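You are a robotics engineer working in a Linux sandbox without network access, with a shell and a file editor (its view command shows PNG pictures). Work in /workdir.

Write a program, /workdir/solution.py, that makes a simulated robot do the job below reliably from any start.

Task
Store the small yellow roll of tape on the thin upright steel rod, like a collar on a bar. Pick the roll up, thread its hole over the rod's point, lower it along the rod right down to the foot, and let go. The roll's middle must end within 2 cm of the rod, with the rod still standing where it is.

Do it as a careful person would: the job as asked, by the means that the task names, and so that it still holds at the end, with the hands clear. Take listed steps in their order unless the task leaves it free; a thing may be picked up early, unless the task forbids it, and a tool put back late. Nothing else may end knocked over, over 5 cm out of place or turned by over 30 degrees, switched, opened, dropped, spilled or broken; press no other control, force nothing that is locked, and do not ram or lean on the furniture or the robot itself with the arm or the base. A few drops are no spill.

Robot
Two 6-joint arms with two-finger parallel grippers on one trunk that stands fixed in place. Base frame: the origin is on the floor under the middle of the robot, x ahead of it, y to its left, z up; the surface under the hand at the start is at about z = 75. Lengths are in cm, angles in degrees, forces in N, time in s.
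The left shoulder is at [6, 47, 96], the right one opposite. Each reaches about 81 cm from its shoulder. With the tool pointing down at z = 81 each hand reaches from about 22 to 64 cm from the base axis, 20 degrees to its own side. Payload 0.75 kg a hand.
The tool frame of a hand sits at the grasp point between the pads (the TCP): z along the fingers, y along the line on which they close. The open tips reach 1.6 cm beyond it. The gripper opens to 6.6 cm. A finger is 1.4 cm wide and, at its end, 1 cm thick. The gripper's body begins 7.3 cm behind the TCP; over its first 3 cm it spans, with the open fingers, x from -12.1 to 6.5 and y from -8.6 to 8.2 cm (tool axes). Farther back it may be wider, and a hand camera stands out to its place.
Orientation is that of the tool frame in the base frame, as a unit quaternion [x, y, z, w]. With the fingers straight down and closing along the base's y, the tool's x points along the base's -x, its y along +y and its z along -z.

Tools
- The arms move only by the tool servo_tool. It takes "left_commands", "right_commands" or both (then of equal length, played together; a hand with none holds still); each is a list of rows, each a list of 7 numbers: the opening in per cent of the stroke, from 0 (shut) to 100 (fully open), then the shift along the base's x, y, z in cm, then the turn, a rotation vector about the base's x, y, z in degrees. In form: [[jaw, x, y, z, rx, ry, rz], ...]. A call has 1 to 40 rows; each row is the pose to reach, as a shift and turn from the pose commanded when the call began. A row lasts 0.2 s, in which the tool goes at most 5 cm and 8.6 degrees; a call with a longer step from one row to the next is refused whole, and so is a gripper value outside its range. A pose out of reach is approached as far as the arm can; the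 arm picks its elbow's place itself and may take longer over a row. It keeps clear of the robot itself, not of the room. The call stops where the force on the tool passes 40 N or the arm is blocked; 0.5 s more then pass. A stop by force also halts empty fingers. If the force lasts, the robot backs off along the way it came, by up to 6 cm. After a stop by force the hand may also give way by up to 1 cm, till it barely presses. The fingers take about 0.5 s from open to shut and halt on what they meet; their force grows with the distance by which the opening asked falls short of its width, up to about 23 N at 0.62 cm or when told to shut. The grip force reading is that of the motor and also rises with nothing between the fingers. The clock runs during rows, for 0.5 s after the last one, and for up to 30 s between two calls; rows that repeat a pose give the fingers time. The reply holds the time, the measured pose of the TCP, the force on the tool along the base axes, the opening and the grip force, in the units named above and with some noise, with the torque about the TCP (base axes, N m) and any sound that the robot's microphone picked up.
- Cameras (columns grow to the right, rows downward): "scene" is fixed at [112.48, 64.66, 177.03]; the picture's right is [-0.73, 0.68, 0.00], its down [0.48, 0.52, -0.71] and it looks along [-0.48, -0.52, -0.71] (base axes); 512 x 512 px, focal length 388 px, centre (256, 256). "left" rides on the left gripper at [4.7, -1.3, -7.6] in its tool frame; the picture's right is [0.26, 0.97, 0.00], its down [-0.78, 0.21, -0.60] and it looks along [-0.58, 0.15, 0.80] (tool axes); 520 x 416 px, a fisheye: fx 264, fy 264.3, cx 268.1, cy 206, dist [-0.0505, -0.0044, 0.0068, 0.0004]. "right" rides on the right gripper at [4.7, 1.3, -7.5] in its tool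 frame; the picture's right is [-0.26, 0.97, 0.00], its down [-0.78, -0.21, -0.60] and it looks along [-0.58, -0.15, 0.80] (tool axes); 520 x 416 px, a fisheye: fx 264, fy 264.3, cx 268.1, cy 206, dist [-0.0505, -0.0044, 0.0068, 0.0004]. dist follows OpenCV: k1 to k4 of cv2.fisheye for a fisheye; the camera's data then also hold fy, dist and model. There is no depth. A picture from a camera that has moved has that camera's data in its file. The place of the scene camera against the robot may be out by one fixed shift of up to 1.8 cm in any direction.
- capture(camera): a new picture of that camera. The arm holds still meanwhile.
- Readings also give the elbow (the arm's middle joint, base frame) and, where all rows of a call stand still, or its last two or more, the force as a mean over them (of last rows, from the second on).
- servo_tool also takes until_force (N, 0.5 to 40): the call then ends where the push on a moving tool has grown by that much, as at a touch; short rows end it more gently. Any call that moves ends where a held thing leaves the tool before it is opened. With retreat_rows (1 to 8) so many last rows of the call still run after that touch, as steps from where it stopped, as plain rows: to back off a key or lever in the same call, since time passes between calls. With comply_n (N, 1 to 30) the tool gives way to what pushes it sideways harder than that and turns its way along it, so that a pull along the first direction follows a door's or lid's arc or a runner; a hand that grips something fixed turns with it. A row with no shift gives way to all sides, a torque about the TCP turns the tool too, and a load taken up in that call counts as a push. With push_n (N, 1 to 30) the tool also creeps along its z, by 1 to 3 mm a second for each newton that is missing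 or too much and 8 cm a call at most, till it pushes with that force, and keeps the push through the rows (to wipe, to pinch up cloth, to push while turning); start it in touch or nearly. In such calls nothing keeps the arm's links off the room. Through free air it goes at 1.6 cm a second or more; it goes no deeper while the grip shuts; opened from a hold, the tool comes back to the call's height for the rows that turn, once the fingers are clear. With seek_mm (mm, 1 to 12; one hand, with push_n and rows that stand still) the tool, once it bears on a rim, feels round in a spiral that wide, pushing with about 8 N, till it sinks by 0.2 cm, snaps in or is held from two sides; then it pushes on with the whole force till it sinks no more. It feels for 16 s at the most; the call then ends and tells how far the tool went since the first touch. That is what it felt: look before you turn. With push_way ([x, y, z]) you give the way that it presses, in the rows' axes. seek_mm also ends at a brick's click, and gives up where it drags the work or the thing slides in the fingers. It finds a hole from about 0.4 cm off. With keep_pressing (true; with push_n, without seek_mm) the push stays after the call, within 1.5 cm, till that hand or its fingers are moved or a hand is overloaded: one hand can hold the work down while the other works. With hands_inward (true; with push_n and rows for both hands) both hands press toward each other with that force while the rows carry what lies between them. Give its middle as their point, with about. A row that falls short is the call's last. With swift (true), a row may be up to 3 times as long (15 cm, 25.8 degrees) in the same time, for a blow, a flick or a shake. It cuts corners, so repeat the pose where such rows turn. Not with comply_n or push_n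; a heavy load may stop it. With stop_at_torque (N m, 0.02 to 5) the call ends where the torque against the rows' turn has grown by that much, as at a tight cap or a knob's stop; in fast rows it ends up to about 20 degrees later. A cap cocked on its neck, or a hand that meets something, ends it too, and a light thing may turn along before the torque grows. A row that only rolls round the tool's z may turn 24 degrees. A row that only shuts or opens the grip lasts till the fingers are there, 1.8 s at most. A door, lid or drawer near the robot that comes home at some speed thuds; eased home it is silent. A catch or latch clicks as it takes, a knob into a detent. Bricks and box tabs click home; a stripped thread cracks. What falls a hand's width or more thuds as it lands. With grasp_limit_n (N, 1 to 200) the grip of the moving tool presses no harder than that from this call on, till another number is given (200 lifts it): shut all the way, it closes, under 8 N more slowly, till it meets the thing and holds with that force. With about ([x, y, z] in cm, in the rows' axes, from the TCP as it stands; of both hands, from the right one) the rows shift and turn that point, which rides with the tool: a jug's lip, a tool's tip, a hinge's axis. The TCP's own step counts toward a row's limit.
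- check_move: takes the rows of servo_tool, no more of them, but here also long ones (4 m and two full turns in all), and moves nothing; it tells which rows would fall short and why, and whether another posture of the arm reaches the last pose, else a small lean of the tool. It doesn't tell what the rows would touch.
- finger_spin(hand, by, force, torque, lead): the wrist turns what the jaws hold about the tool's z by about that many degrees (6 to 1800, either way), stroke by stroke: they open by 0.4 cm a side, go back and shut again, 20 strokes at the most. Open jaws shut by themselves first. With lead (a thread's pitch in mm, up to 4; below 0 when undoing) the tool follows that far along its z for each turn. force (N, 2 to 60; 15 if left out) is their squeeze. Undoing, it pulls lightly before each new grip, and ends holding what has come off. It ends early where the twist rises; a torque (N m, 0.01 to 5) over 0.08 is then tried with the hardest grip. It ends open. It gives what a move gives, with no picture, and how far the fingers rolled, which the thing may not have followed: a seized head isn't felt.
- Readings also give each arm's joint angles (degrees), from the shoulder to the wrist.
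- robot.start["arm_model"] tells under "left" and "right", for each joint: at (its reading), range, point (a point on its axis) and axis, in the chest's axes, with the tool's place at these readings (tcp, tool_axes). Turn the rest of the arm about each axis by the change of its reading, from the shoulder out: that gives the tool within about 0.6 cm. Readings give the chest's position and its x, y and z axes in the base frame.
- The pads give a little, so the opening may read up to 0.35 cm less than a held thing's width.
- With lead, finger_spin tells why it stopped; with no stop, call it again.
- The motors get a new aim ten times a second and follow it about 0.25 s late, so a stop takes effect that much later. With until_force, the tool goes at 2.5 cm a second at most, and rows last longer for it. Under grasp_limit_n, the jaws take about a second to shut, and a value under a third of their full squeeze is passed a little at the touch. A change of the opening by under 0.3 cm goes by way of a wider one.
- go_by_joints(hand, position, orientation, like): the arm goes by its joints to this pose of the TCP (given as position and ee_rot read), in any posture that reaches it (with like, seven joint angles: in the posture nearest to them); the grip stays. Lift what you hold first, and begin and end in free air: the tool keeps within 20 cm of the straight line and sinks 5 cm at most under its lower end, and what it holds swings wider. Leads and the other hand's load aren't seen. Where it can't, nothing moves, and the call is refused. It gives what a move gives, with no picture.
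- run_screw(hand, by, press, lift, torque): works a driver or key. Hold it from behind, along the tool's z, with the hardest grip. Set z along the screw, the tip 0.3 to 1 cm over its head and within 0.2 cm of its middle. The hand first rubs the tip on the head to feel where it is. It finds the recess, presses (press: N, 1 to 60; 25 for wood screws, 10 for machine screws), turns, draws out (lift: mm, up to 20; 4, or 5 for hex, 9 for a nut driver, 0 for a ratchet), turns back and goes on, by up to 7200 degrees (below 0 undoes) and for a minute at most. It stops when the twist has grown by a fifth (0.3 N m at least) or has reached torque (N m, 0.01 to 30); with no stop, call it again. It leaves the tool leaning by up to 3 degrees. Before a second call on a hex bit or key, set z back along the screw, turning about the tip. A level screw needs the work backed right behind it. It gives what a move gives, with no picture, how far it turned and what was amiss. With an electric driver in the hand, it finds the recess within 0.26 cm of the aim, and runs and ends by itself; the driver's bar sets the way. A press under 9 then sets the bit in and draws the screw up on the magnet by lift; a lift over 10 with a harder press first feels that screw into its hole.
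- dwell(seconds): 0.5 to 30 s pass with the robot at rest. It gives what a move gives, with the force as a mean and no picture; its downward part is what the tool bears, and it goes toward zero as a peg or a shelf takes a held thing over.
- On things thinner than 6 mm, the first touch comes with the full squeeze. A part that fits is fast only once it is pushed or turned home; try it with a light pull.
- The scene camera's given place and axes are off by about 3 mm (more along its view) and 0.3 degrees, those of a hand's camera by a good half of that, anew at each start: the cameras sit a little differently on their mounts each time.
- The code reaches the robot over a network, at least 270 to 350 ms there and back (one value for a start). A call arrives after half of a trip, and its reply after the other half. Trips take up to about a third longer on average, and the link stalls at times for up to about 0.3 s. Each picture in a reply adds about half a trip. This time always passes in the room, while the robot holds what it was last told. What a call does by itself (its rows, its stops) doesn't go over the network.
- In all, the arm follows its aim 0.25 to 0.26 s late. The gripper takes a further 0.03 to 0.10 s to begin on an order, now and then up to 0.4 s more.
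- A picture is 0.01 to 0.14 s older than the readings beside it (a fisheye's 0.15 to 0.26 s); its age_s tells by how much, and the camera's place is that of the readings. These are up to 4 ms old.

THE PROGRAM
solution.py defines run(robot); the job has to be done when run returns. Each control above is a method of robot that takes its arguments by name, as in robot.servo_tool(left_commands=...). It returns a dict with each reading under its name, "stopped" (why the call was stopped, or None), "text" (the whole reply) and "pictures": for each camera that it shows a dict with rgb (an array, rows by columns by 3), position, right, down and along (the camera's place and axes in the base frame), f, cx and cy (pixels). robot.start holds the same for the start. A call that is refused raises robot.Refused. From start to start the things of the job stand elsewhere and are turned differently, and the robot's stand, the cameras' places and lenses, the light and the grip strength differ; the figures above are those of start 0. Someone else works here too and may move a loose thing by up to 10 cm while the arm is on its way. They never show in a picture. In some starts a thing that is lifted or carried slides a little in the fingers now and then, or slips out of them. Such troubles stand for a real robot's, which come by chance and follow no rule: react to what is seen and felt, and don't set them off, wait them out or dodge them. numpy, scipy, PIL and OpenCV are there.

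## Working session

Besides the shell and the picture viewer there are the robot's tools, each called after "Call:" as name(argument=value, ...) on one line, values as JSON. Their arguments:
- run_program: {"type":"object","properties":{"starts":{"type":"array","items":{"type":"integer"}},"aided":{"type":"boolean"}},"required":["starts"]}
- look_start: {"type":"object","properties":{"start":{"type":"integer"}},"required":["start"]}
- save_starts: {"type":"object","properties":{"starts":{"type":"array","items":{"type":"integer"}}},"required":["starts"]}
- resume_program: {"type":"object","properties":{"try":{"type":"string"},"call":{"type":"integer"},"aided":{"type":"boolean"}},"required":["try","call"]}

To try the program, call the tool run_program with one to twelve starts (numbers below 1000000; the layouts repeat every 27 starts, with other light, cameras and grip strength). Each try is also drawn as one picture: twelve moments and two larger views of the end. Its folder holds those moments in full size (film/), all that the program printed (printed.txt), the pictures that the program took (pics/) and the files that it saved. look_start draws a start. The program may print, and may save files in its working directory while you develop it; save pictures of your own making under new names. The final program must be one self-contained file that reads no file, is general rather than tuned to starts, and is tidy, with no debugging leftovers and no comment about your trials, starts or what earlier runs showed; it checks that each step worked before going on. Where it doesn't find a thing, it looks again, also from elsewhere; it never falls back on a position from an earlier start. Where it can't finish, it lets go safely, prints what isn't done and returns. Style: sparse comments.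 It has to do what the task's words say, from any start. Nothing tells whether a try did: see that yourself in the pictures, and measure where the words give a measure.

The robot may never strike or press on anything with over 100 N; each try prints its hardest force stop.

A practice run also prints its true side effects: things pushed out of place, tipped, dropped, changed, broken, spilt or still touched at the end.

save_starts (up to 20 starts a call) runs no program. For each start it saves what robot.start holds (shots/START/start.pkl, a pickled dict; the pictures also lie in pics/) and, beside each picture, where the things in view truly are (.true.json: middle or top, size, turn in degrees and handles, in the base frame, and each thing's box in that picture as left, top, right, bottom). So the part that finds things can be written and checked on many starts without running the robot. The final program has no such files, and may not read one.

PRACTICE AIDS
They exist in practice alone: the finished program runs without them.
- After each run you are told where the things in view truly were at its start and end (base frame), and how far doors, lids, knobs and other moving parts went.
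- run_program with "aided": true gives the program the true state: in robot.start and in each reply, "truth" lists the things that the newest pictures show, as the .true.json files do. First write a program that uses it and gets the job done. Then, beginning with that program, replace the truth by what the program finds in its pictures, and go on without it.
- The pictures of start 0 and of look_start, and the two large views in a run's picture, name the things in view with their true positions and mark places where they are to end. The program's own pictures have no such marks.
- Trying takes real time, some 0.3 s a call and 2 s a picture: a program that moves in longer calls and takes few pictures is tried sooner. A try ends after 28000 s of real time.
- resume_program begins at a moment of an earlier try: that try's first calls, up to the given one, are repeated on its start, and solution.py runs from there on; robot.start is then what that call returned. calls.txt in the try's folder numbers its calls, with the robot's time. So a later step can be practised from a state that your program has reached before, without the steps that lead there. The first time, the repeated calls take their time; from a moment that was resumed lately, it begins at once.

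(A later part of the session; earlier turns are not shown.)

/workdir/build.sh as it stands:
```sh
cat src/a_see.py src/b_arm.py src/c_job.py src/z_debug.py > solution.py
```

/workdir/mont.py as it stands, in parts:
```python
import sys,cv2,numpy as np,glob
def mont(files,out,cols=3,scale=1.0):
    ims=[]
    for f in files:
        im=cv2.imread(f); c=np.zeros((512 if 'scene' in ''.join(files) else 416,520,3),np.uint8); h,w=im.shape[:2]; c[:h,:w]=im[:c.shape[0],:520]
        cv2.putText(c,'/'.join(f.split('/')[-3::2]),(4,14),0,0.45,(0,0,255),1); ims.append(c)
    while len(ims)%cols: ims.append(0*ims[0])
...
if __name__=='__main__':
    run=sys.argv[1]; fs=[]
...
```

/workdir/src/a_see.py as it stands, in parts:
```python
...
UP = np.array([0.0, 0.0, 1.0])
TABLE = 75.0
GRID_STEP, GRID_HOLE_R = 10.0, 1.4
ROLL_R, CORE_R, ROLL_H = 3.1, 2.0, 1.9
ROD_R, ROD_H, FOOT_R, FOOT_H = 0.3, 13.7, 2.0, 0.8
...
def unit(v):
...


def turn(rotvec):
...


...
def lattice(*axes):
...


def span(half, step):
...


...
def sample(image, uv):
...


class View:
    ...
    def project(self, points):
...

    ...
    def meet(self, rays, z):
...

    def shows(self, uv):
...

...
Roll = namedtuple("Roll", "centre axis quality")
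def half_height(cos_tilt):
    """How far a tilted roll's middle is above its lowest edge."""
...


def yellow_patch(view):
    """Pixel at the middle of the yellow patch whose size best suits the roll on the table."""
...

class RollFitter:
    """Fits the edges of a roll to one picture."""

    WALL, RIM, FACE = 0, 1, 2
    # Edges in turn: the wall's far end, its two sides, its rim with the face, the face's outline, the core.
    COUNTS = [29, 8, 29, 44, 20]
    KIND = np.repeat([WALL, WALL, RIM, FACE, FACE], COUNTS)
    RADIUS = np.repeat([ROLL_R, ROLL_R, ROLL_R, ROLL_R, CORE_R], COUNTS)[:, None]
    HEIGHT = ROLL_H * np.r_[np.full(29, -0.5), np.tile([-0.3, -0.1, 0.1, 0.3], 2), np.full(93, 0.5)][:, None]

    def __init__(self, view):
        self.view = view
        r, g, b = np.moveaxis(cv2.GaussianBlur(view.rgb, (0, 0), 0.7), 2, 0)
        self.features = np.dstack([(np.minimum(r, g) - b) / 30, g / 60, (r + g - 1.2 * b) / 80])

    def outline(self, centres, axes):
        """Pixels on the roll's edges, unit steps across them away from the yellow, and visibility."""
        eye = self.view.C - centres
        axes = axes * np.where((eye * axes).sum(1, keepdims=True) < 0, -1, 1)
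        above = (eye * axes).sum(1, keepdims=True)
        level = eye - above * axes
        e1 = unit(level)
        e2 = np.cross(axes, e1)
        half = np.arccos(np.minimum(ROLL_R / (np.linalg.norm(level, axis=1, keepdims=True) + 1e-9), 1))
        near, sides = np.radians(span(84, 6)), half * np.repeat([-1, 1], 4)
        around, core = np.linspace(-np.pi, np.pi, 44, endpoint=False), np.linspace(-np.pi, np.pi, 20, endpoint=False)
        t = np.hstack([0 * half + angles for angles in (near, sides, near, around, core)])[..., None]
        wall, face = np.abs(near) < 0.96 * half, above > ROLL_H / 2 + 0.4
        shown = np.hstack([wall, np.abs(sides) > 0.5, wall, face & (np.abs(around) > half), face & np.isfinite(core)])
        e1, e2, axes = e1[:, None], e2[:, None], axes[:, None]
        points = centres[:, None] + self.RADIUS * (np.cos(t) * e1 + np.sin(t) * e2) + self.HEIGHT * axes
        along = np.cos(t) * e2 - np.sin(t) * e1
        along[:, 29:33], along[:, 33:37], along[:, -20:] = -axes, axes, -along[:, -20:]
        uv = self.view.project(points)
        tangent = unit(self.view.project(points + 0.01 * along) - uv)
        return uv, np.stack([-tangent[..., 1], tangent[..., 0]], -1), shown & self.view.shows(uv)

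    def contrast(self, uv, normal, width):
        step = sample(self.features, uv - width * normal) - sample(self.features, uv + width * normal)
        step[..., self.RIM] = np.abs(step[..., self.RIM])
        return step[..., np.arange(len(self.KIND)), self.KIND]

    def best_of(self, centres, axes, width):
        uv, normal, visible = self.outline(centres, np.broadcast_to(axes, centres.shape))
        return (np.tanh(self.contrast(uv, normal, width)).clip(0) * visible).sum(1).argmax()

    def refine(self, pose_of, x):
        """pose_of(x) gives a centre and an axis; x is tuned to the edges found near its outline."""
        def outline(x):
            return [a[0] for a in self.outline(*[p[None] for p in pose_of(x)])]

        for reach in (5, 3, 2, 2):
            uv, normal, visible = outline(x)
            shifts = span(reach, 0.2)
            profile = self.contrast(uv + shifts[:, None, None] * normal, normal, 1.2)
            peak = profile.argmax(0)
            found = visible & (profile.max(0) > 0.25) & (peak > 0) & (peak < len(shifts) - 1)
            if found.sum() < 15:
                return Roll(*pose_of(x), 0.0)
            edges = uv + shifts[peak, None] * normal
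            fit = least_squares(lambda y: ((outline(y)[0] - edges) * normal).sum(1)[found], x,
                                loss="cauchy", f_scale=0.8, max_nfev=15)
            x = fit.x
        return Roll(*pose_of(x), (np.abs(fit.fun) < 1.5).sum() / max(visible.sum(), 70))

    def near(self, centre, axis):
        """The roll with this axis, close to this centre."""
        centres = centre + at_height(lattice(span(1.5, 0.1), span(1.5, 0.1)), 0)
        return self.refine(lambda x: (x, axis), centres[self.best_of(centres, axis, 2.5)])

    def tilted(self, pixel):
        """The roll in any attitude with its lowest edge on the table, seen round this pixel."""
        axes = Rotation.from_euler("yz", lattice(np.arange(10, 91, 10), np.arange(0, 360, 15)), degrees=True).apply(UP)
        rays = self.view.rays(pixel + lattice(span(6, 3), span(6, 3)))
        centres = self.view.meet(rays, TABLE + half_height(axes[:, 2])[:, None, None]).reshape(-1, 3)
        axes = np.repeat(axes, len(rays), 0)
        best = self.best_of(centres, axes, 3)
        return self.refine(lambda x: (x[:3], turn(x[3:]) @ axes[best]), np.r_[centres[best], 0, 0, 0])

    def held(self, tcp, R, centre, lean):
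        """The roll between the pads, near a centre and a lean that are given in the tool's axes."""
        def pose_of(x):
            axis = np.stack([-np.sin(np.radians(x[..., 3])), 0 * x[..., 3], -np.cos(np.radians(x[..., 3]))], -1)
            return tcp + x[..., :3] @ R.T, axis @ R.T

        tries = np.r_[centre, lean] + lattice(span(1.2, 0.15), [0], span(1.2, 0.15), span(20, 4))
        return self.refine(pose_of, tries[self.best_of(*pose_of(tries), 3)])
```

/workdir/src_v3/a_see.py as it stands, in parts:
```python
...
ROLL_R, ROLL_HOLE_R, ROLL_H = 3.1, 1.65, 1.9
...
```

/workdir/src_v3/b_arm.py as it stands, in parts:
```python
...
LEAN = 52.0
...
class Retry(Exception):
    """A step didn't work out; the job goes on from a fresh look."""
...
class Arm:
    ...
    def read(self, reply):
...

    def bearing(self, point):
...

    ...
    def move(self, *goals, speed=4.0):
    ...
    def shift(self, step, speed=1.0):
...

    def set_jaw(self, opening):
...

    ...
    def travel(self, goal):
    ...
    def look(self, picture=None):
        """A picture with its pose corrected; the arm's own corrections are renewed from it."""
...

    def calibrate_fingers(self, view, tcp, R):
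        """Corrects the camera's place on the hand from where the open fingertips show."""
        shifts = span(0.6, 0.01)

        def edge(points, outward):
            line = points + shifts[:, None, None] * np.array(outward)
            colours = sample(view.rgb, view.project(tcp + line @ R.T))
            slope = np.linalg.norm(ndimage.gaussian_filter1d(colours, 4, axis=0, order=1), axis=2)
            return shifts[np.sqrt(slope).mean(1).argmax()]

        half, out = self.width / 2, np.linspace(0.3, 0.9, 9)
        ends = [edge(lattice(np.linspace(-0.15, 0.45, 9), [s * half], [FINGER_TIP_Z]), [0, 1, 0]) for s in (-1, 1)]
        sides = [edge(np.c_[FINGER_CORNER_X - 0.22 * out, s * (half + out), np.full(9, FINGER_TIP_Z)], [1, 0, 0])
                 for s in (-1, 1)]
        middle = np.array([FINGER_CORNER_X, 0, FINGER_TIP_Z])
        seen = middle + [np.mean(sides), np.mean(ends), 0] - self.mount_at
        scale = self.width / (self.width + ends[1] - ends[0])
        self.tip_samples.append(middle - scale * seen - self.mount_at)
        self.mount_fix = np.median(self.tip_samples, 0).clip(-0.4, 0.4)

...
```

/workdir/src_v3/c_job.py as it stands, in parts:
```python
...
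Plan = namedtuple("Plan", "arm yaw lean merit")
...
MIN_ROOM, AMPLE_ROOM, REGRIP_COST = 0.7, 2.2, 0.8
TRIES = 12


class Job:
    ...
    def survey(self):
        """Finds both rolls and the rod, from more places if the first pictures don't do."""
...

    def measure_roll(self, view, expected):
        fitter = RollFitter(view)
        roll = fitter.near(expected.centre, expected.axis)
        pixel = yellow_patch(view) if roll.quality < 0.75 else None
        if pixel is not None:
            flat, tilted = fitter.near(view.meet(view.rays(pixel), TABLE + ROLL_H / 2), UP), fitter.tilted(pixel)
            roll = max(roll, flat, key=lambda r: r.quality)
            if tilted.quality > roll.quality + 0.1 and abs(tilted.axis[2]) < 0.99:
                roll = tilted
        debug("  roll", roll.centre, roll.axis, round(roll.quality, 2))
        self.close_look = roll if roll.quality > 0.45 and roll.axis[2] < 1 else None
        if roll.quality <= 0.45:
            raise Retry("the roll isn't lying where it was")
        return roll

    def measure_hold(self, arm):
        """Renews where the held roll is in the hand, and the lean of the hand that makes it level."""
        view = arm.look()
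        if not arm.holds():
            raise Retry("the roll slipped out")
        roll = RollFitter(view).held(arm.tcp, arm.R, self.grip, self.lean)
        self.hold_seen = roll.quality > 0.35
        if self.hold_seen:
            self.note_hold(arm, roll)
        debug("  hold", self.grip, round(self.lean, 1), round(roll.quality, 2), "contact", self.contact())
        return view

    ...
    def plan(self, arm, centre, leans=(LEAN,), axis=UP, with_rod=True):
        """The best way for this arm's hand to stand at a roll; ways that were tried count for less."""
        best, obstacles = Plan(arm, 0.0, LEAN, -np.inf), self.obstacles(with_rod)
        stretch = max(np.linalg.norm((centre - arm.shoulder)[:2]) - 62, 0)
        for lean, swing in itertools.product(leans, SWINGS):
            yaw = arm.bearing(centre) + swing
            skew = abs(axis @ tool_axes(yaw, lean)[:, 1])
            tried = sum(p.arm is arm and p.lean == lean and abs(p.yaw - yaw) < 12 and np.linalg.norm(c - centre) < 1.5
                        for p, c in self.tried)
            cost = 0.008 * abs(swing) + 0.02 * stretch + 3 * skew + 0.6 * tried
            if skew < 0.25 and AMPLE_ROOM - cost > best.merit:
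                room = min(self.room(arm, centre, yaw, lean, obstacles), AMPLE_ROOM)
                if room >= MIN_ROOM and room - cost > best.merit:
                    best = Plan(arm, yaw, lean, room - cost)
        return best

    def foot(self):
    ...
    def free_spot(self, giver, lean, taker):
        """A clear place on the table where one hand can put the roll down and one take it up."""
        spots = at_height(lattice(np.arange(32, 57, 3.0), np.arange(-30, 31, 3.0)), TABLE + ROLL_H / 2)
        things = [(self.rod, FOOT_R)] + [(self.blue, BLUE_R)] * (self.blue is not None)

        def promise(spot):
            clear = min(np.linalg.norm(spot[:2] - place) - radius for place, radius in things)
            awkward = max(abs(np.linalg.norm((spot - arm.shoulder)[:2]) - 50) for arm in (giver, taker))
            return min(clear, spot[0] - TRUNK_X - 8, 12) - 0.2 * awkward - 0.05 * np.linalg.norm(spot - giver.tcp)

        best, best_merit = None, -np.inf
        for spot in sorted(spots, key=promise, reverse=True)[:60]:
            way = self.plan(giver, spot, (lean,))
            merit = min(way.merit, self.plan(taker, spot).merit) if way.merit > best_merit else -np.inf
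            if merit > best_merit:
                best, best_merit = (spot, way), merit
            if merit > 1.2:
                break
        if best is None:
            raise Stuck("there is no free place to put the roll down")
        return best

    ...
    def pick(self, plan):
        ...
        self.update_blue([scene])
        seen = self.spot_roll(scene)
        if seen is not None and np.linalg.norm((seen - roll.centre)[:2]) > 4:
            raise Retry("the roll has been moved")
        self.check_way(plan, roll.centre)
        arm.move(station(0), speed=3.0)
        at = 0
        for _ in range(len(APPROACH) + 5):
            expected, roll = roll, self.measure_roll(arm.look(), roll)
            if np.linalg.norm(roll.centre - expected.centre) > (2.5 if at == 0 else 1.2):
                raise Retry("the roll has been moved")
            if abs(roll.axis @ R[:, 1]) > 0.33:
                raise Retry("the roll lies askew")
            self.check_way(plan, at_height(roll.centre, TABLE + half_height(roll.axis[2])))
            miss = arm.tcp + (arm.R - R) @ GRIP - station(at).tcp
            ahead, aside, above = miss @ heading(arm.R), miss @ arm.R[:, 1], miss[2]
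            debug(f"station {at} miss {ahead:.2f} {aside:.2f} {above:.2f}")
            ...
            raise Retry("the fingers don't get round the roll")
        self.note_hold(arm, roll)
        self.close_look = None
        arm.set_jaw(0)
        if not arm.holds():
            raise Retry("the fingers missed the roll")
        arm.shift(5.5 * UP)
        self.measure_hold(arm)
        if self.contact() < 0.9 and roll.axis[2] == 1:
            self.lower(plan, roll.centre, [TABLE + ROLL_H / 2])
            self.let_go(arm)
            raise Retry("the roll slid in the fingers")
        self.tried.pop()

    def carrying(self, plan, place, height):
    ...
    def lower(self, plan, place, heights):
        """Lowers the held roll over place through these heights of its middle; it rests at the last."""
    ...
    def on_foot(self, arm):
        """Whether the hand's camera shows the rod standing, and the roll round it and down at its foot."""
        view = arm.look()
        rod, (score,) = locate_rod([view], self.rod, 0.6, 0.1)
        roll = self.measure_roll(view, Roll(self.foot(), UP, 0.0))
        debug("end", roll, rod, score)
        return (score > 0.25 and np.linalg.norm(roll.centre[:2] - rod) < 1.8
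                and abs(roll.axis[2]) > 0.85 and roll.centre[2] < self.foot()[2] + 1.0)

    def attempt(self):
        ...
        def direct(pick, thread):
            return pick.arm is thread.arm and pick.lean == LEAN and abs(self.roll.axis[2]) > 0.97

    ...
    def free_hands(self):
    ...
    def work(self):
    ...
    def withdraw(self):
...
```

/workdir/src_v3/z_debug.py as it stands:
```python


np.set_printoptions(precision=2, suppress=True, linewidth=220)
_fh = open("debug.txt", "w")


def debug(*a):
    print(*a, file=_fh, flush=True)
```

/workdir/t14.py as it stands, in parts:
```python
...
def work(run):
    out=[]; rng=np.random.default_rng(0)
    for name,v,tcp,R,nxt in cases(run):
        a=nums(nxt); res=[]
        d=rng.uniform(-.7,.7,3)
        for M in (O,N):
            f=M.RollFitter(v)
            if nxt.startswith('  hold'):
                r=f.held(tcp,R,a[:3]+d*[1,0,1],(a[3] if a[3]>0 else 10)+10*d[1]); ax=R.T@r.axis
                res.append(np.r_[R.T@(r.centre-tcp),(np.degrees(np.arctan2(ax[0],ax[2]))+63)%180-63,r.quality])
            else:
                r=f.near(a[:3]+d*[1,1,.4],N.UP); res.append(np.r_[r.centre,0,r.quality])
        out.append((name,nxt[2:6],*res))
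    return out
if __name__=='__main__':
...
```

View /workdir/pics/a.png

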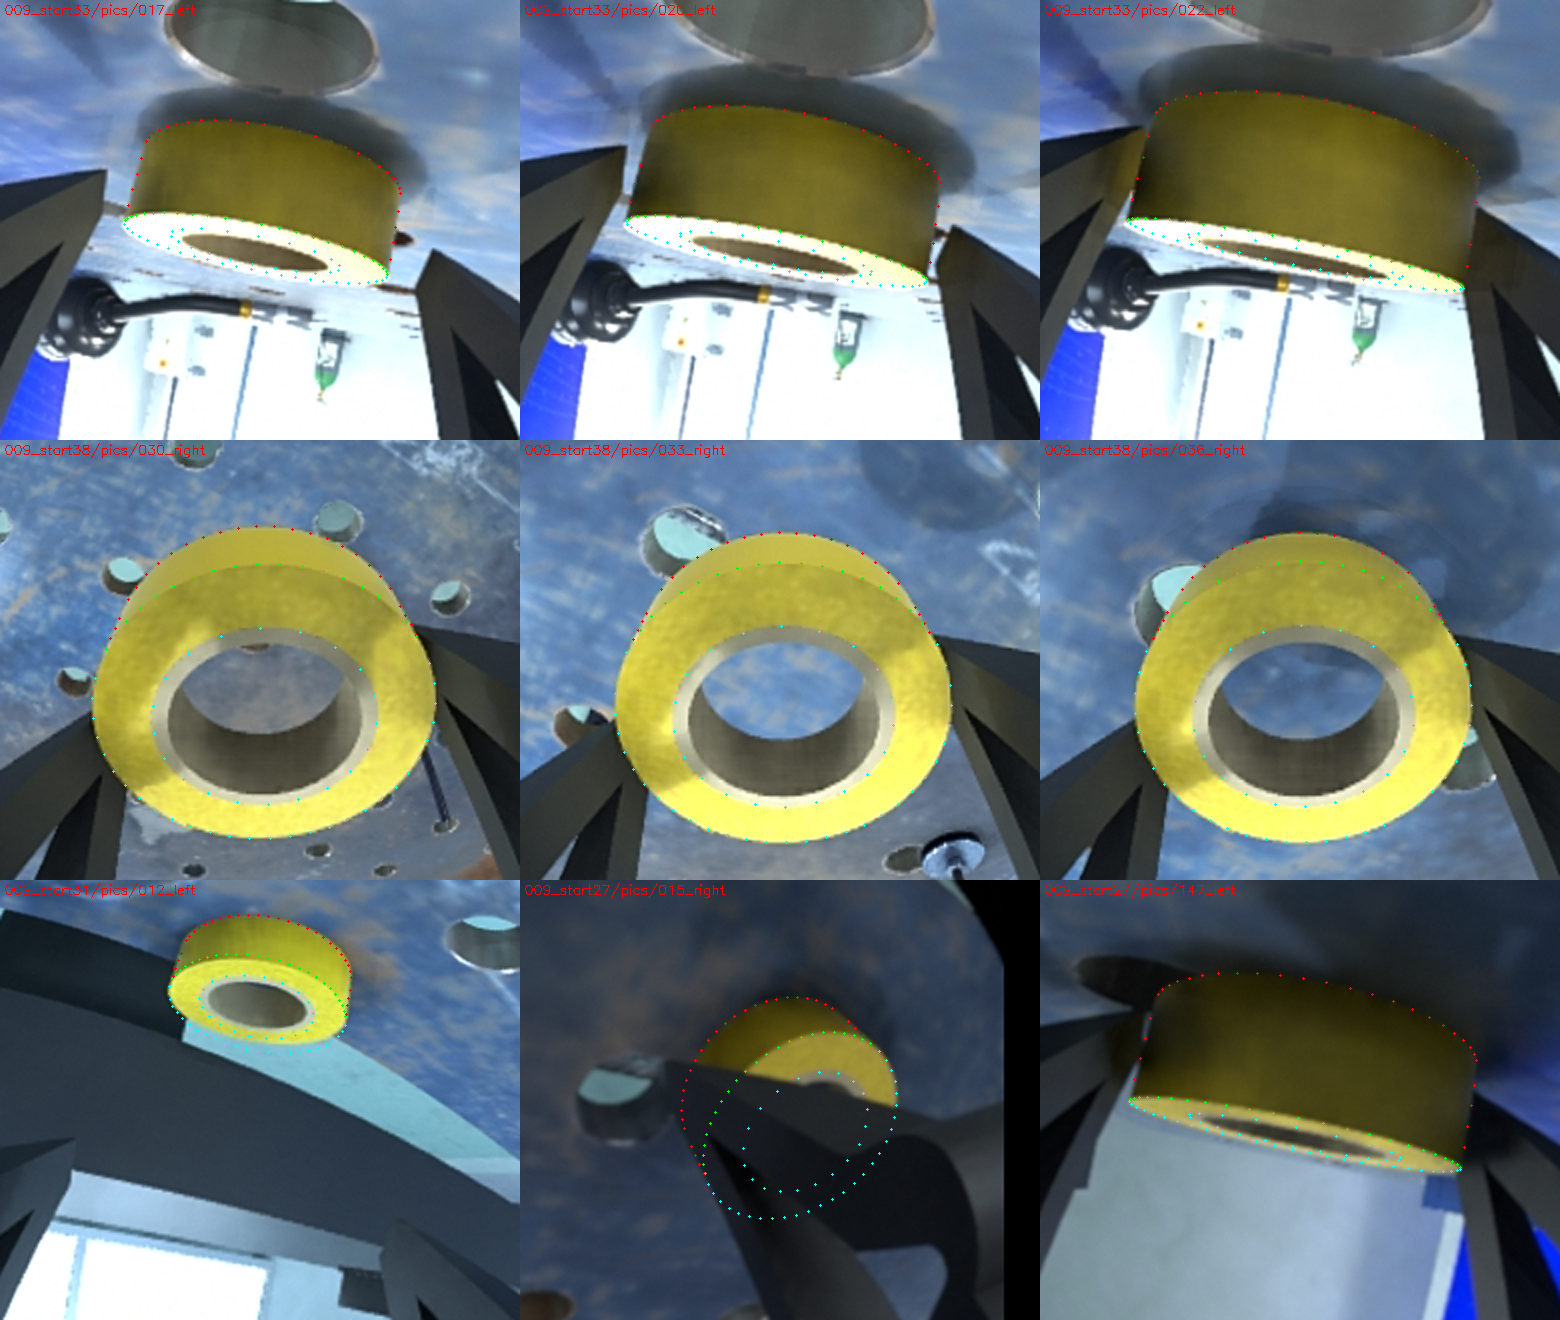

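```bash
cd /workdir && head -50 runs/009_start31/debug.txt | cut -c1-200; python mont.py 009_start31 0 5 9 12 15
```

```text
  look left reg=True twist=[ 0.5   3.51 -0.47] offset=[-1.53  1.23  0.51] fix=[ 0.08 -0.08 -0.2 ] tcp=[ 34.01  23.21 102.11]
  look right reg=True twist=[-2.75  1.3   1.23] offset=[-1.97  1.14  0.35] fix=[ 0.05 -0.05  0.12] tcp=[ 26.67  -3.16 101.07]
  move left t=5.5 to=[ 28.  40. 104.] miss=[0.02 0.09 0.46] turn=[0.69 0.36 0.22] w=6.61 F=[6.2, -4.0, 6.7] q=[ 17. -51.   0. 141.   1.  52.  -1.]
  move right t=8.4 to=[ 28. -40. 104.] miss=[0.38 0.11 0.48] turn=[-1.21  0.14  0.09] w=6.6 F=[8.1, 5.3, 7.7] q=[ 20. -47.   0. 138.  -4.  53.   3.]
  look left reg=True twist=[ 1.76  1.98 -1.72] offset=[ 0.36 -0.39 -0.07] fix=[ 0.08 -0.08 -0.2 ] tcp=[ 28.11  39.66 103.81]
  look right reg=True twist=[-1.63 -1.65  2.54] offset=[-0.1  -0.08  0.46] fix=[ 0.11 -0.09 -0.04] tcp=[ 28.55 -39.93 104.5 ]
survey rod [54.98 20.73] [0.99 0.97 0.65] roll Roll(centre=array([22.08, -2.39, 75.95]), axis=array([0., 0., 1.]), quality=0.0) blue [ 51.2 -20.8]
plans [(-83, 52.0, 0.74), (-83, 32.0, 0.22), (90, 52.0, 0.97), (111, 10.0, 0.6), (-20, 52.0, 2.04), (-54, 52.0, -inf)]
  move left t=21.8 to=[28.93  0.81 98.  ] miss=[ 0.15  0.17 -0.43] turn=[ 0.49 -1.14 -1.06] w=6.61 F=[-13.3, 16.9, -3.2] q=[  50.   36.    0.   60.   37.   93. -107.]
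  look left reg=False twist=[ 1.76  1.98 -1.72] offset=[ 0.36 -0.39 -0.07] fix=[ 0.08 -0.08 -0.2 ] tcp=[29.07  1.05 97.55]
  move left t=26.6 to=[28.93  0.81 84.77] miss=[-0.29 -0.12 -0.07] turn=[0.46 0.44 0.28] w=6.61 F=[-10.6, 11.8, 4.9] q=[  47.   50.    0.   68.   50.   86. -125.]
  look left reg=False twist=[ 1.76  1.98 -1.72] offset=[ 0.36 -0.39 -0.07] fix=[ 0.08 -0.08 -0.2 ] tcp=[28.72  0.8  84.67]
  roll [23.24 -1.72 74.88] [0. 0. 1.] 0.5
station 0 miss 1.52 0.05 0.97
  move left t=31.6 to=[27.91  0.46 78.7 ] miss=[ 0.14 -0.05  0.39] turn=[-0.26  0.26  0.07] w=6.61 F=[2.5, 0.2, 4.0] q=[  47.   56.    0.   69.   52.   81. -130.]
  look left reg=False twist=[ 1.76  1.98 -1.72] offset=[ 0.36 -0.39 -0.07] fix=[ 0.08 -0.08 -0.2 ] tcp=[28.12  0.54 79.04]
  roll [32.68  5.1  78.25] [-0.91 -0.24  0.33] 0.36
RETRY the roll isn't lying where it was
  move left t=36.5 to=[29.93  1.39 84.04] miss=[-0.85  0.2  -2.02] turn=[ 1.36 -0.85 -1.71] w=6.61 F=[-1.8, 0.4, -7.7] q=[  45.   53.    0.   68.   51.   86. -126.]
  move left t=39.0 to=[29.08  1.6  99.  ] miss=[ 0.72 -0.28 -0.34] turn=[ 0.1   0.25 -0.18] w=6.61 F=[-0.2, -0.5, -7.8] q=[  45.   41.    0.   57.   51.  100. -108.]
  move left t=45.4 to=[ 28.  40. 104.] miss=[ 0.27 -0.48  2.52] turn=[-1.84  1.15  2.91] w=6.61 F=[6.6, -2.8, 3.9] q=[ 24. -48.   0. 134.  -9.  59.   5.]
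  look left reg=True twist=[ 1.67  2.36 -1.4 ] offset=[ 0.28 -0.26 -0.09] fix=[ 0.08 -0.08 -0.2 ] tcp=[ 28.15  39.63 106.47]
  look right reg=True twist=[-1.65 -1.68  2.55] offset=[ 0.06 -0.02  0.29] fix=[ 0.17 -0.13 -0.21] tcp=[ 28.62 -39.9  104.34]
survey rod [54.94 20.73] [0.98 0.69 0.66] roll Roll(centre=array([25.75,  4.21, 75.95]), axis=array([0., 0., 1.]), quality=0.0) blue [ 51.2 -20.8]
plans [(-62, 52.0, 1.7), (-76, 32.0, 1.59), (55, 52.0, 1.76), (69, 32.0, 1.65), (-20, 52.0, 2.04), (-54, 52.0, -inf)]
  move left t=56.3 to=[30.32 10.24 98.  ] miss=[-0.32  0.43 -0.38] turn=[ 0.48 -0.37 -1.3 ] w=6.61 F=[-10.4, 8.1, -2.9] q=[  40.   12.    0.   98.   40.   71. -101.]
  look left reg=True twist=[ 1.23 -2.73 -1.08] offset=[ 0.42 -0.17  0.97] fix=[ 0.08 -0.08 -0.2 ] tcp=[30.18 10.86 98.7 ]
  move left t=60.6 to=[30.32 10.24 84.77] miss=[-0.12 -0.22  0.76] turn=[0.11 0.01 0.89] w=6.61 F=[0.8, -1.8, 5.3] q=[  37.   29.    0.  107.   60.   61. -131.]
  look left reg=True twist=[-0.41 -2.79 -1.3 ] offset=[ 0.74 -0.26  1.14] fix=[ 0.08 -0.08 -0.2 ] tcp=[30.56 10.08 85.57]
  roll [25.71  4.22 76.11] [0. 0. 1.] 0.89
station 0 miss -0.03 0.36 0.65
  move left t=64.4 to=[28.84  8.33 79.93] miss=[-0.26 -0.   -0.1 ] turn=[ 0.37  0.08 -0.51] w=6.61 F=[-7.2, 7.2, 5.6] q=[  40.   38.    0.  106.   64.   57. -135.]
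  look left reg=False twist=[-0.41 -2.79 -1.3 ] offset=[ 0.74 -0.26  1.14] fix=[ 0.08 -0.08 -0.2 ] tcp=[28.63  8.4  79.83]
  roll [25.59  4.24 76.14] [0. 0. 1.] 0.93
station 1 miss 0.01 -0.10 -0.13
  move left t=67.3 to=[27.38  6.6  78.36] miss=[ 0.03 -0.01 -0.2 ] turn=[ 0.3   0.21 -0.19] w=6.61 F=[-5.8, 8.2, 7.5] q=[  43.   41.    0.  104.   67.   55. -136.]
  look left reg=False twist=[-0.41 -2.79 -1.3 ] offset=[ 0.74 -0.26  1.14] fix=[ 0.08 -0.08 -0.2 ] tcp=[27.45  6.73 78.14]
  roll [25.57  4.26 76.15] [0. 0. 1.] 0.95
station 2 miss -0.14 -0.00 -0.24
  move left t=69.6 to=[26.52  5.5  77.53] miss=[-0.04 -0.04  0.07] turn=[0.1  0.21 0.06] w=6.61 F=[-6.6, 7.7, 6.9] q=[  45.   42.    0.  104.   69.   53. -136.]
  look left reg=False twist=[-0.41 -2.79 -1.3 ] offset=[ 0.74 -0.26  1.14] fix=[ 0.08 -0.08 -0.2 ] tcp=[26.51  5.58 77.56]
  roll [25.56  4.25 76.15] [0. 0. 1.] 0.96
station 3 miss -0.07 -0.05 0.03
  move left t=71.9 to=[25.9   4.7  76.97] miss=[ 0.05 -0.12  0.04] turn=[0.12 0.18 0.12] w=6.61 F=[-5.1, 8.3, 5.9] q=[  47.   43.    0.  103.   70.   52. -136.]
  look left reg=False twist=[-0.41 -2.79 -1.3 ] offset=[ 0.74 -0.26  1.14] fix=[ 0.08 -0.08 -0.2 ] tcp=[25.99  4.66 76.99]
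  roll [25.55  4.22 76.17] [0. 0. 1.] 0.96
station 4 miss -0.05 0.09 -0.01
  move left t=74.7 to=[25.99  4.66 76.99] miss=[-0.01 -0.18 -0.01] turn=[-0.15  0.19  0.1 ] w=5.98 F=[-0.3, 4.8, 5.1] q=[  47.   43.    0.  103.   70.   52. -136.]
  move left t=77.0 to=[25.98  4.48 82.47] miss=[-0.06  0.1  -1.47] turn=[ 0.56  0.33 -0.81] w=5.98 F=[6.8, -10.1, -10.3] q=[  47.   37.    0.  104.   66.   54. -130.]
  look left reg=False twist=[-0.41 -2.79 -1.3 ] offset=[ 0.74 -0.26  1.14] fix=[ 0.08 -0.08 -0.2 ] tcp=[25.93  4.71 80.98]
```

View /workdir/pics/a.png

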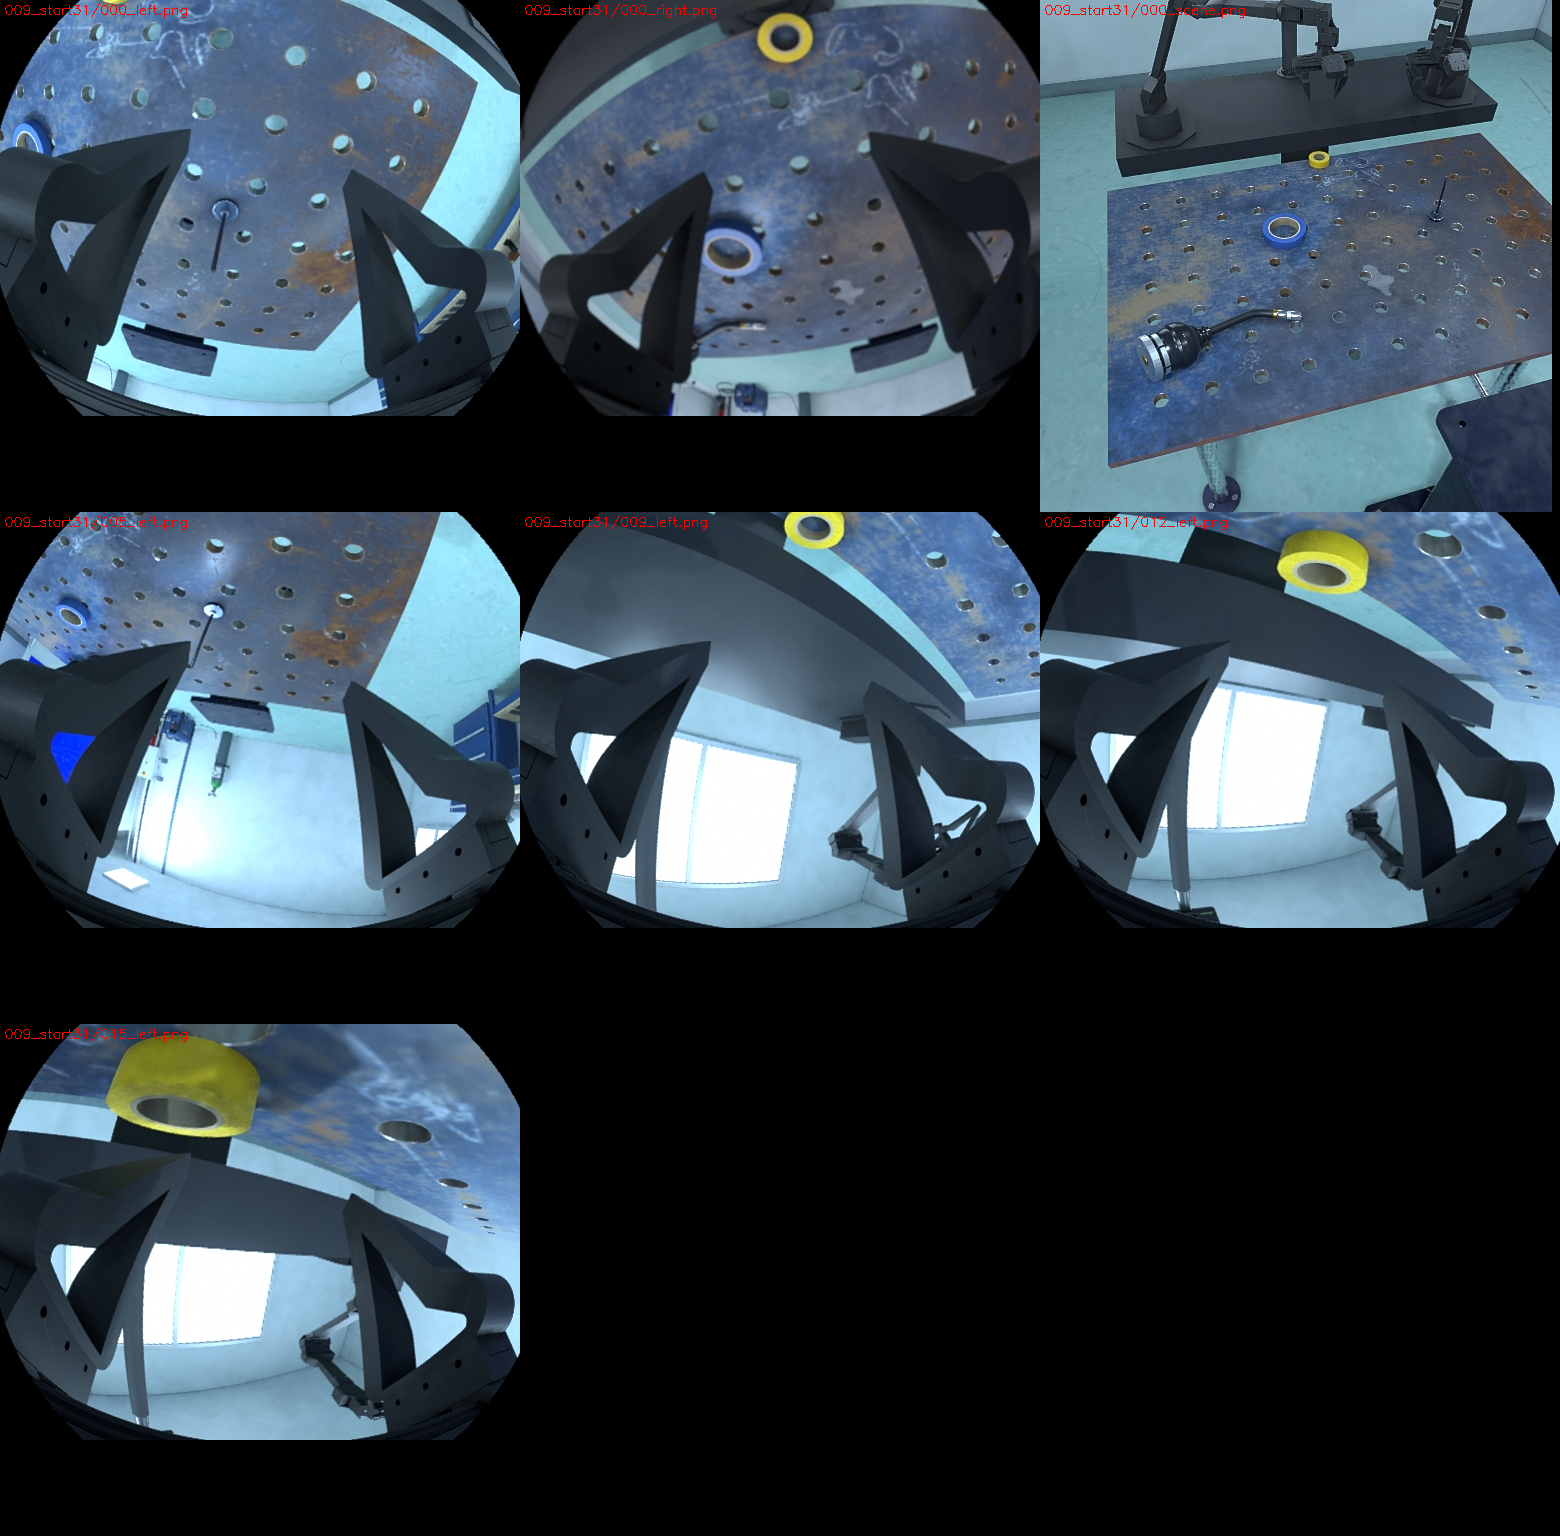

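```bash
cd /workdir && python - <<'EOF'
p='src/a_see.py'; s=open(p).read()
a=s.index('class RollFitter:')
new='''class RollFitter:
    """Fits the edges of a roll to one picture."""

    WALL, RIM, FACE = 0, 1, 2
    NEAR, AROUND, INNER = np.radians(span(84, 6)), np.radians(span(176, 8)), np.radians(np.arange(0, 360, 30))
    # The edges in turn: the wall's two sides, its far end, its rim, the face's outline, the core, the hole.
    COUNTS = [8, len(NEAR), len(NEAR), len(AROUND), len(INNER), len(INNER)]
    KIND = np.repeat([WALL, WALL, RIM, FACE, FACE, FACE], COUNTS)
    RADIUS = np.repeat([ROLL_R] * 4 + [CORE_R, ROLL_HOLE_R], COUNTS)[:, None]
    HEIGHT = ROLL_H * np.r_[np.tile([-0.3, -0.1, 0.1, 0.3], 2), np.repeat([-0.5] + [0.5] * 4, COUNTS[1:])][:, None]

    def __init__(self, view):
        self.view = view
        r, g, b = np.moveaxis(cv2.GaussianBlur(view.rgb, (0, 0), 0.7), 2, 0)
        self.features = np.dstack([(np.minimum(r, g) - b) / 30, g / 60, (r + g - 1.2 * b) / 80])

    def outline(self, centres, axes):
        """Pixels on the roll's edges, unit steps across them away from the yellow, and visibility."""
        eye = self.view.C - centres
        axes = axes * np.where((eye * axes).sum(1, keepdims=True) < 0, -1, 1)
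        above = (eye * axes).sum(1, keepdims=True)
        level = eye - above * axes
        half = np.arccos(np.minimum(ROLL_R / (np.linalg.norm(level, axis=1, keepdims=True) + 1e-9), 1))
        sides, rings = half * np.repeat([-1, 1], 4), np.r_[self.NEAR, self.NEAR, self.AROUND, self.INNER, self.INNER]
        t = np.hstack([sides, np.tile(rings, (len(half), 1))])[..., None]
        wall, face = np.abs(self.NEAR) < 0.96 * half, above > ROLL_H / 2 + 0.4
        shown = np.hstack([np.abs(sides) > 0.5, wall, wall, face & (np.abs(self.AROUND) > half),
                           np.tile(face, 2 * len(self.INNER))])
        e1, axes = unit(level)[:, None], axes[:, None]
        e2 = np.cross(axes, e1)
        points = centres[:, None] + self.RADIUS * (np.cos(t) * e1 + np.sin(t) * e2) + self.HEIGHT * axes
        along = (np.cos(t) * e2 - np.sin(t) * e1) * np.where(self.RADIUS < ROLL_R, -1, 1)
        along[:, :4], along[:, 4:8] = -axes, axes
        uv = self.view.project(points)
        tangent = unit(self.view.project(points + 0.01 * along) - uv)
        return uv, np.stack([-tangent[..., 1], tangent[..., 0]], -1), shown & self.view.shows(uv)

    def contrast(self, uv, normal, width):
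        step = sample(self.features, uv - width * normal) - sample(self.features, uv + width * normal)
        step[..., self.RIM] = np.abs(step[..., self.RIM])
        return step[..., np.arange(len(self.KIND)), self.KIND]

    def best_of(self, centres, axes, width):
        uv, normal, visible = self.outline(centres, np.broadcast_to(axes, centres.shape))
        return (np.tanh(self.contrast(uv, normal, width)).clip(0) * visible).sum(1).argmax()

    def refine(self, pose_of, x):
        """pose_of(x) gives a centre and an axis; x is tuned to the edges found near its outline."""
        def outline(x):
            return [a[0] for a in self.outline(*[p[None] for p in pose_of(x)])]

        for reach in (5, 3, 2, 2):
            uv, normal, visible = outline(x)
            shifts = span(reach, 0.2)
            profile = self.contrast(uv + shifts[:, None, None] * normal, normal, 1.2)
            peak = profile.argmax(0)
            found = visible & (profile.max(0) > 0.25) & (peak > 0) & (peak < len(shifts) - 1)
            if found.sum() < 15:
                return Roll(*pose_of(x), 0.0)
            edges = uv + shifts[peak, None] * normal
            fit = least_squares(lambda y: ((outline(y)[0] - edges) * normal).sum(1)[found], x,
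                                loss="cauchy", f_scale=0.8, max_nfev=15)
            x = fit.x
        return Roll(*pose_of(x), (np.abs(fit.fun) < 1.5).sum() / max(visible.sum(), 70))

    def search(self, pose_of, x, steps):
        for scale, width in ((1.0, 4.5), (0.3, 2.5)):
            tries = x + scale * steps
            x = tries[self.best_of(*pose_of(tries), width)]
        return self.refine(pose_of, x)

    def near(self, centre, axis):
        """The roll with this axis, close to this centre."""
        return self.search(lambda x: (x, axis), centre, lattice(span(1.5, 0.25), span(1.5, 0.25), span(0.6, 0.2)))

    def free(self, centre, axis):
        """The roll close to this centre and close to this axis."""
        def pose_of(x):
            return x[..., :3], unit(axis + x[..., 3:] @ across)

        across = np.linalg.svd(axis[None])[2][1:]
        steps = lattice(*[span(0.3, 0.3)] * 3, *[span(0.12, 0.04)] * 2)
        return self.search(pose_of, np.r_[centre, 0, 0], steps)

    def tilted(self, pixel):
        """The roll in any attitude with its lowest edge on the table, seen round this pixel."""
        angles = lattice(np.arange(10, 91, 10), np.arange(0, 360, 15))
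        axes = Rotation.from_euler("yz", angles, degrees=True).apply(UP)
        rays = self.view.rays(pixel + lattice(span(6, 3), span(6, 3)))
        centres = self.view.meet(rays, TABLE + half_height(axes[:, 2])[:, None, None]).reshape(-1, 3)
        axes = np.repeat(axes, len(rays), 0)
        best = self.best_of(centres, axes, 3)
        return self.free(centres[best], axes[best])

    def held(self, tcp, R, centre, lean):
        """The roll between the pads, near a centre and a lean that are given in the tool's axes."""
        def pose_of(x):
            axis = np.stack([-np.sin(np.radians(x[..., 3])), 0 * x[..., 3], -np.cos(np.radians(x[..., 3]))], -1)
            return tcp + x[..., :3] @ R.T, axis @ R.T

        return self.search(pose_of, np.r_[centre, lean], lattice(span(1.2, 0.2), [0], span(1.2, 0.2), span(20, 4)))
'''
s=s[:a]+new
s=s.replace("ROLL_R, CORE_R, ROLL_H = 3.1, 2.0, 1.9","ROLL_R, CORE_R, ROLL_HOLE_R, ROLL_H = 3.1, 2.0, 1.72, 1.9")
open(p,'w').write(s)

p='t14.py'; s=open(p).read()
s=s.replace("r=f.near(a[:3]+d*[1,1,.4],N.UP); res.append(np.r_[r.centre,0,r.quality])",
"""r=f.near(a[:3]+d*[1,1,.4],N.UP); res.append(np.r_[r.centre,0,r.quality])
                if M is N:
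                    g=f.free(r.centre,N.UP); print('FREE',name,g.centre-r.centre,np.degrees(g.axis[:2]),round(r.quality,2),round(g.quality,2),file=open('free.txt','a'))""")
open(p,'w').write(s)
EOF
sh build.sh; rm -f free.txt; time python t14.py 008 009
```

```text
hold 252 median diff [ 0.   -0.   -0.    0.03  0.  ] p95 [0.01 0.01 0.01 0.16 0.12] q old [0.64 0.7  0.9  0.95] q new [0.49 0.86 0.9  0.94]
roll 209 median diff [ 0.   -0.   -0.    0.    0.01] p95 [0.03 0.03 0.03 0.   0.11] q old [0.   0.5  0.86 0.96] q new [0.   0.67 0.89 0.95]
runs/008_start21/pics/022_right roll [ 48.05 -23.09  76.06   0.     0.6 ] [ 48.32 -23.47  76.03   0.     0.93]
runs/008_start22/pics/022_left roll [30.31 -9.92 76.19  0.    0.5 ] [ 30.73 -10.59  76.11   0.     0.9 ]
runs/008_start25/pics/015_right roll [27.21 -7.77 76.5   0.    0.43] [27.17 -7.75 76.49  0.    0.46]
runs/009_start27/pics/015_right roll [ 33.5  -20.72  76.14   0.     0.44] [ 33.48 -20.78  76.21   0.     0.45]
runs/009_start27/pics/042_right hold [ 0.57  0.06  1.43 -8.31  0.71] [ 0.5   0.03  0.95 10.73  0.93]
runs/009_start27/pics/078_right hold [ 0.32  0.1   1.56 -9.34  0.72] [ 0.3   0.03  0.9  10.34  0.92]
runs/009_start27/pics/082_right hold [  0.14   0.06   1.66 -10.44   0.7 ] [ 0.13  0.03  0.92 10.89  0.93]
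runs/009_start27/pics/085_right hold [ 0.16  0.1   1.51 -9.65  0.68] [ 0.13  0.03  0.93 10.87  0.93]
runs/009_start27/pics/088_right hold [ 0.15  0.07  1.63 -9.75  0.69] [ 0.13  0.03  0.93 10.89  0.93]
runs/009_start27/pics/090_right hold [  0.13   0.06   1.66 -10.81   0.64] [ 0.12  0.03  0.93 10.81  0.91]
runs/009_start28/pics/038_right roll [ 30.83 -23.39  75.97   0.     0.14] [ 32.03 -20.84  76.14   0.     0.96]
runs/009_start31/pics/012_left roll [22.63 -1.95 74.2   0.    0.59] [22.64 -1.96 74.21  0.    0.6 ]
runs/009_start31/pics/015_left roll [30.5   6.54 78.48  0.    0.  ] [30.   3.5 78.   0.   0. ]
runs/009_start33/pics/022_left roll [45.39 -7.1  76.27  0.    0.74] [45.36 -7.1  76.28  0.    0.66]
runs/009_start38/pics/030_right hold [  0.53  -0.03   1.19 -10.01   0.69] [ 0.4  -0.06  1.09  7.68  0.92]
runs/009_start38/pics/033_right hold [ 0.5   0.01  1.71 -9.5   0.72] [ 0.5   0.    1.71 -9.11  0.49]
runs/009_start38/pics/036_right hold [ 0.59 -0.05  1.37 -9.69  0.68] [ 0.44 -0.06  1.34  5.17  0.84]
real	4m53.994s
user	7m59.660s
sys	0m37.833s
```

```bash
cd /workdir && python - <<'EOF'
import re,numpy as np
rows=[]
for l in open('free.txt'):
    n=l.split()[1]; a=np.array([float(x) for x in re.findall(r'-?\d+\.?\d*(?:e-?\d+)?',l[l.index('['):])]); rows.append((n,a))
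A=np.array([a for n,a in rows]); t=np.hypot(A[:,3],A[:,4])
print(np.percentile(t,[10,50,75,90,97]), np.percentile(np.linalg.norm(A[:,:3],axis=1),[50,90,97]))
for (n,a),tt in zip(rows,t):
    if tt>1.8: print(n,a)
EOF
```

```text
[0.09969772 0.23430749 0.32557641 0.49715012 1.26377259] [0.01414214 0.03316625 0.05455131]
runs/008_start25/pics/012_right [-0.03 -0.01 -0.02  3.52  2.43  0.76  0.94]
runs/008_start25/pics/015_right [ 0.02 -0.   -0.    3.72  1.97  0.46  0.94]
runs/009_start31/pics/012_left [ 0.1   0.09 -0.05 -3.73 -4.51  0.6   0.92]
runs/009_start31/pics/015_left [-0.36 -0.01 -0.49 -5.59 -5.53  0.    0.18]
```

```bash
cd /workdir && python - <<'EOF'
p='src/c_job.py'; s=open(p).read()
a=s.index('    def measure_roll('); b=s.index('    def measure_hold(')
s=s[:a]+'''    def measure_roll(self, arm, view, expected):
        """The loose roll from close by. Where the grid is out of view, a lying roll shows the hand what is level."""
        fitter = RollFitter(view)
        roll = fitter.near(expected.centre, expected.axis)
        pixel = yellow_patch(view) if roll.quality < 0.75 else None
        if pixel is not None:
            flat = fitter.near(view.meet(view.rays(pixel), TABLE + ROLL_H / 2), UP)
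            roll = max(roll, flat, fitter.tilted(pixel), key=lambda r: r.quality)
        debug("  roll", roll.centre, roll.axis, round(roll.quality, 2))
        self.close_look = None
        if roll.quality < 0.5:
            raise Retry("the roll isn't lying where it was")
        if abs(roll.axis[2]) < FLAT:
            self.close_look = roll
            return roll
        if view.registered or roll.quality < 0.75:
            return roll._replace(axis=UP)
        error = turn(np.degrees(np.cross(roll.axis, UP)) * np.sign(roll.axis[2]))
        arm.correct(error)
        return Roll(arm.tcp + error @ (roll.centre - arm.tcp), UP, roll.quality)

'''+s[b:]
s=s.replace("TRIES = 12\n","FLAT = np.cos(np.radians(11))\nTRIES = 12\n")
s=s.replace("self.measure_roll(arm.look(), roll)","self.measure_roll(arm, arm.look(), roll)")
s=s.replace("self.measure_roll(view, Roll(self.foot(), UP, 0.0))","self.measure_roll(arm, view, Roll(self.foot(), UP, 0.0))")
s=s.replace('''and roll.axis[2] == 1:
            self.lower(plan, roll.centre, [TABLE + ROLL_H / 2])''','''and roll.axis[2] > FLAT:
            self.lower(plan, roll.centre, [roll.centre[2]])''')
s=s.replace("cost = 0.008 * abs(swing) + 0.02 * stretch + 3 * skew + 0.6 * tried","cost = 0.008 * abs(swing) + 0.015 * abs(lean - LEAN) + 0.02 * stretch + 3 * skew + 0.6 * tried")
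s=s.replace("abs(self.roll.axis[2]) > 0.97","self.roll.axis[2] > FLAT")
s=s.replace("            if merit > 1.2:\n","            if merit > 1.0:\n")
open(p,'w').write(s)

p='src/a_see.py'; s=open(p).read()
s=s.replace('''        """The roll with this axis, close to this centre."""
        return self.search(lambda x: (x, axis), centre, lattice(span(1.5, 0.25), span(1.5, 0.25), span(0.6, 0.2)))
''','''        """The roll within a couple of centimetres of this centre."""
        steps = lattice(span(1.5, 0.25), span(1.5, 0.25), span(0.6, 0.2))
        return self.free(self.search(lambda x: (x, axis), centre, steps).centre, axis)
''').replace('"""The roll close to this centre and close to this axis."""','"""The roll within a few millimetres of this centre and a few degrees of this axis."""')
open(p,'w').write(s)

p='src/b_arm.py'; s=open(p).read()
s=s.replace('''    def calibrate_fingers(''','''    def correct(self, error):
        """Takes the tool to be turned by error, in the base axes, from what was thought."""
        self.twist, self.R = self.twist @ self.R.T @ error @ self.R, error @ self.R

    def calibrate_fingers(''')
open(p,'w').write(s)
EOF
cat > src/y_stand.py <<'EOF'


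real_run = run


def run(robot):
    job = Job(robot)
    for _ in range(4):
        try:
            job.free_hands()
            job.survey()
            plan = max([job.plan(a, job.roll.centre) for a in job.arms], key=lambda p: p.merit)
            job.pick(plan)
            break
        except Retry as e:
            print("prelude", e)
    arm = plan.arm
    spot, _ = job.free_spot(arm, 5.0, arm)
    swing = [0, 50, -40, 85][int(abs(robot.start["left_position"][0]) * 100) % 4]
    p = Plan(arm, arm.bearing(spot) + swing * (0.4 if abs(swing) > 45 else 1), job.lean - 90, 0)
    print("standing it at", spot, swing)
    arm.travel(arm.above(job.carrying(p._replace(lean=10), spot, 80)))
    arm.move(job.carrying(p, spot, 90), speed=2.0)
    job.lower(p, spot, [TABLE + 6, TABLE + 4, TABLE + ROLL_R])
    arm.set_jaw(100)
    arm.shift(6 * UP, 0.8)
    debug("PRELUDE DONE")
    try:
        job.work()
        print("done")
    except Stuck as e:
        print("stuck", e)
    job.withdraw()
EOF
cat src/a_see.py src/b_arm.py src/c_job.py src/y_stand.py src/z_debug.py > solution.py; python -c "import solution"
```

```text
(no output)
```

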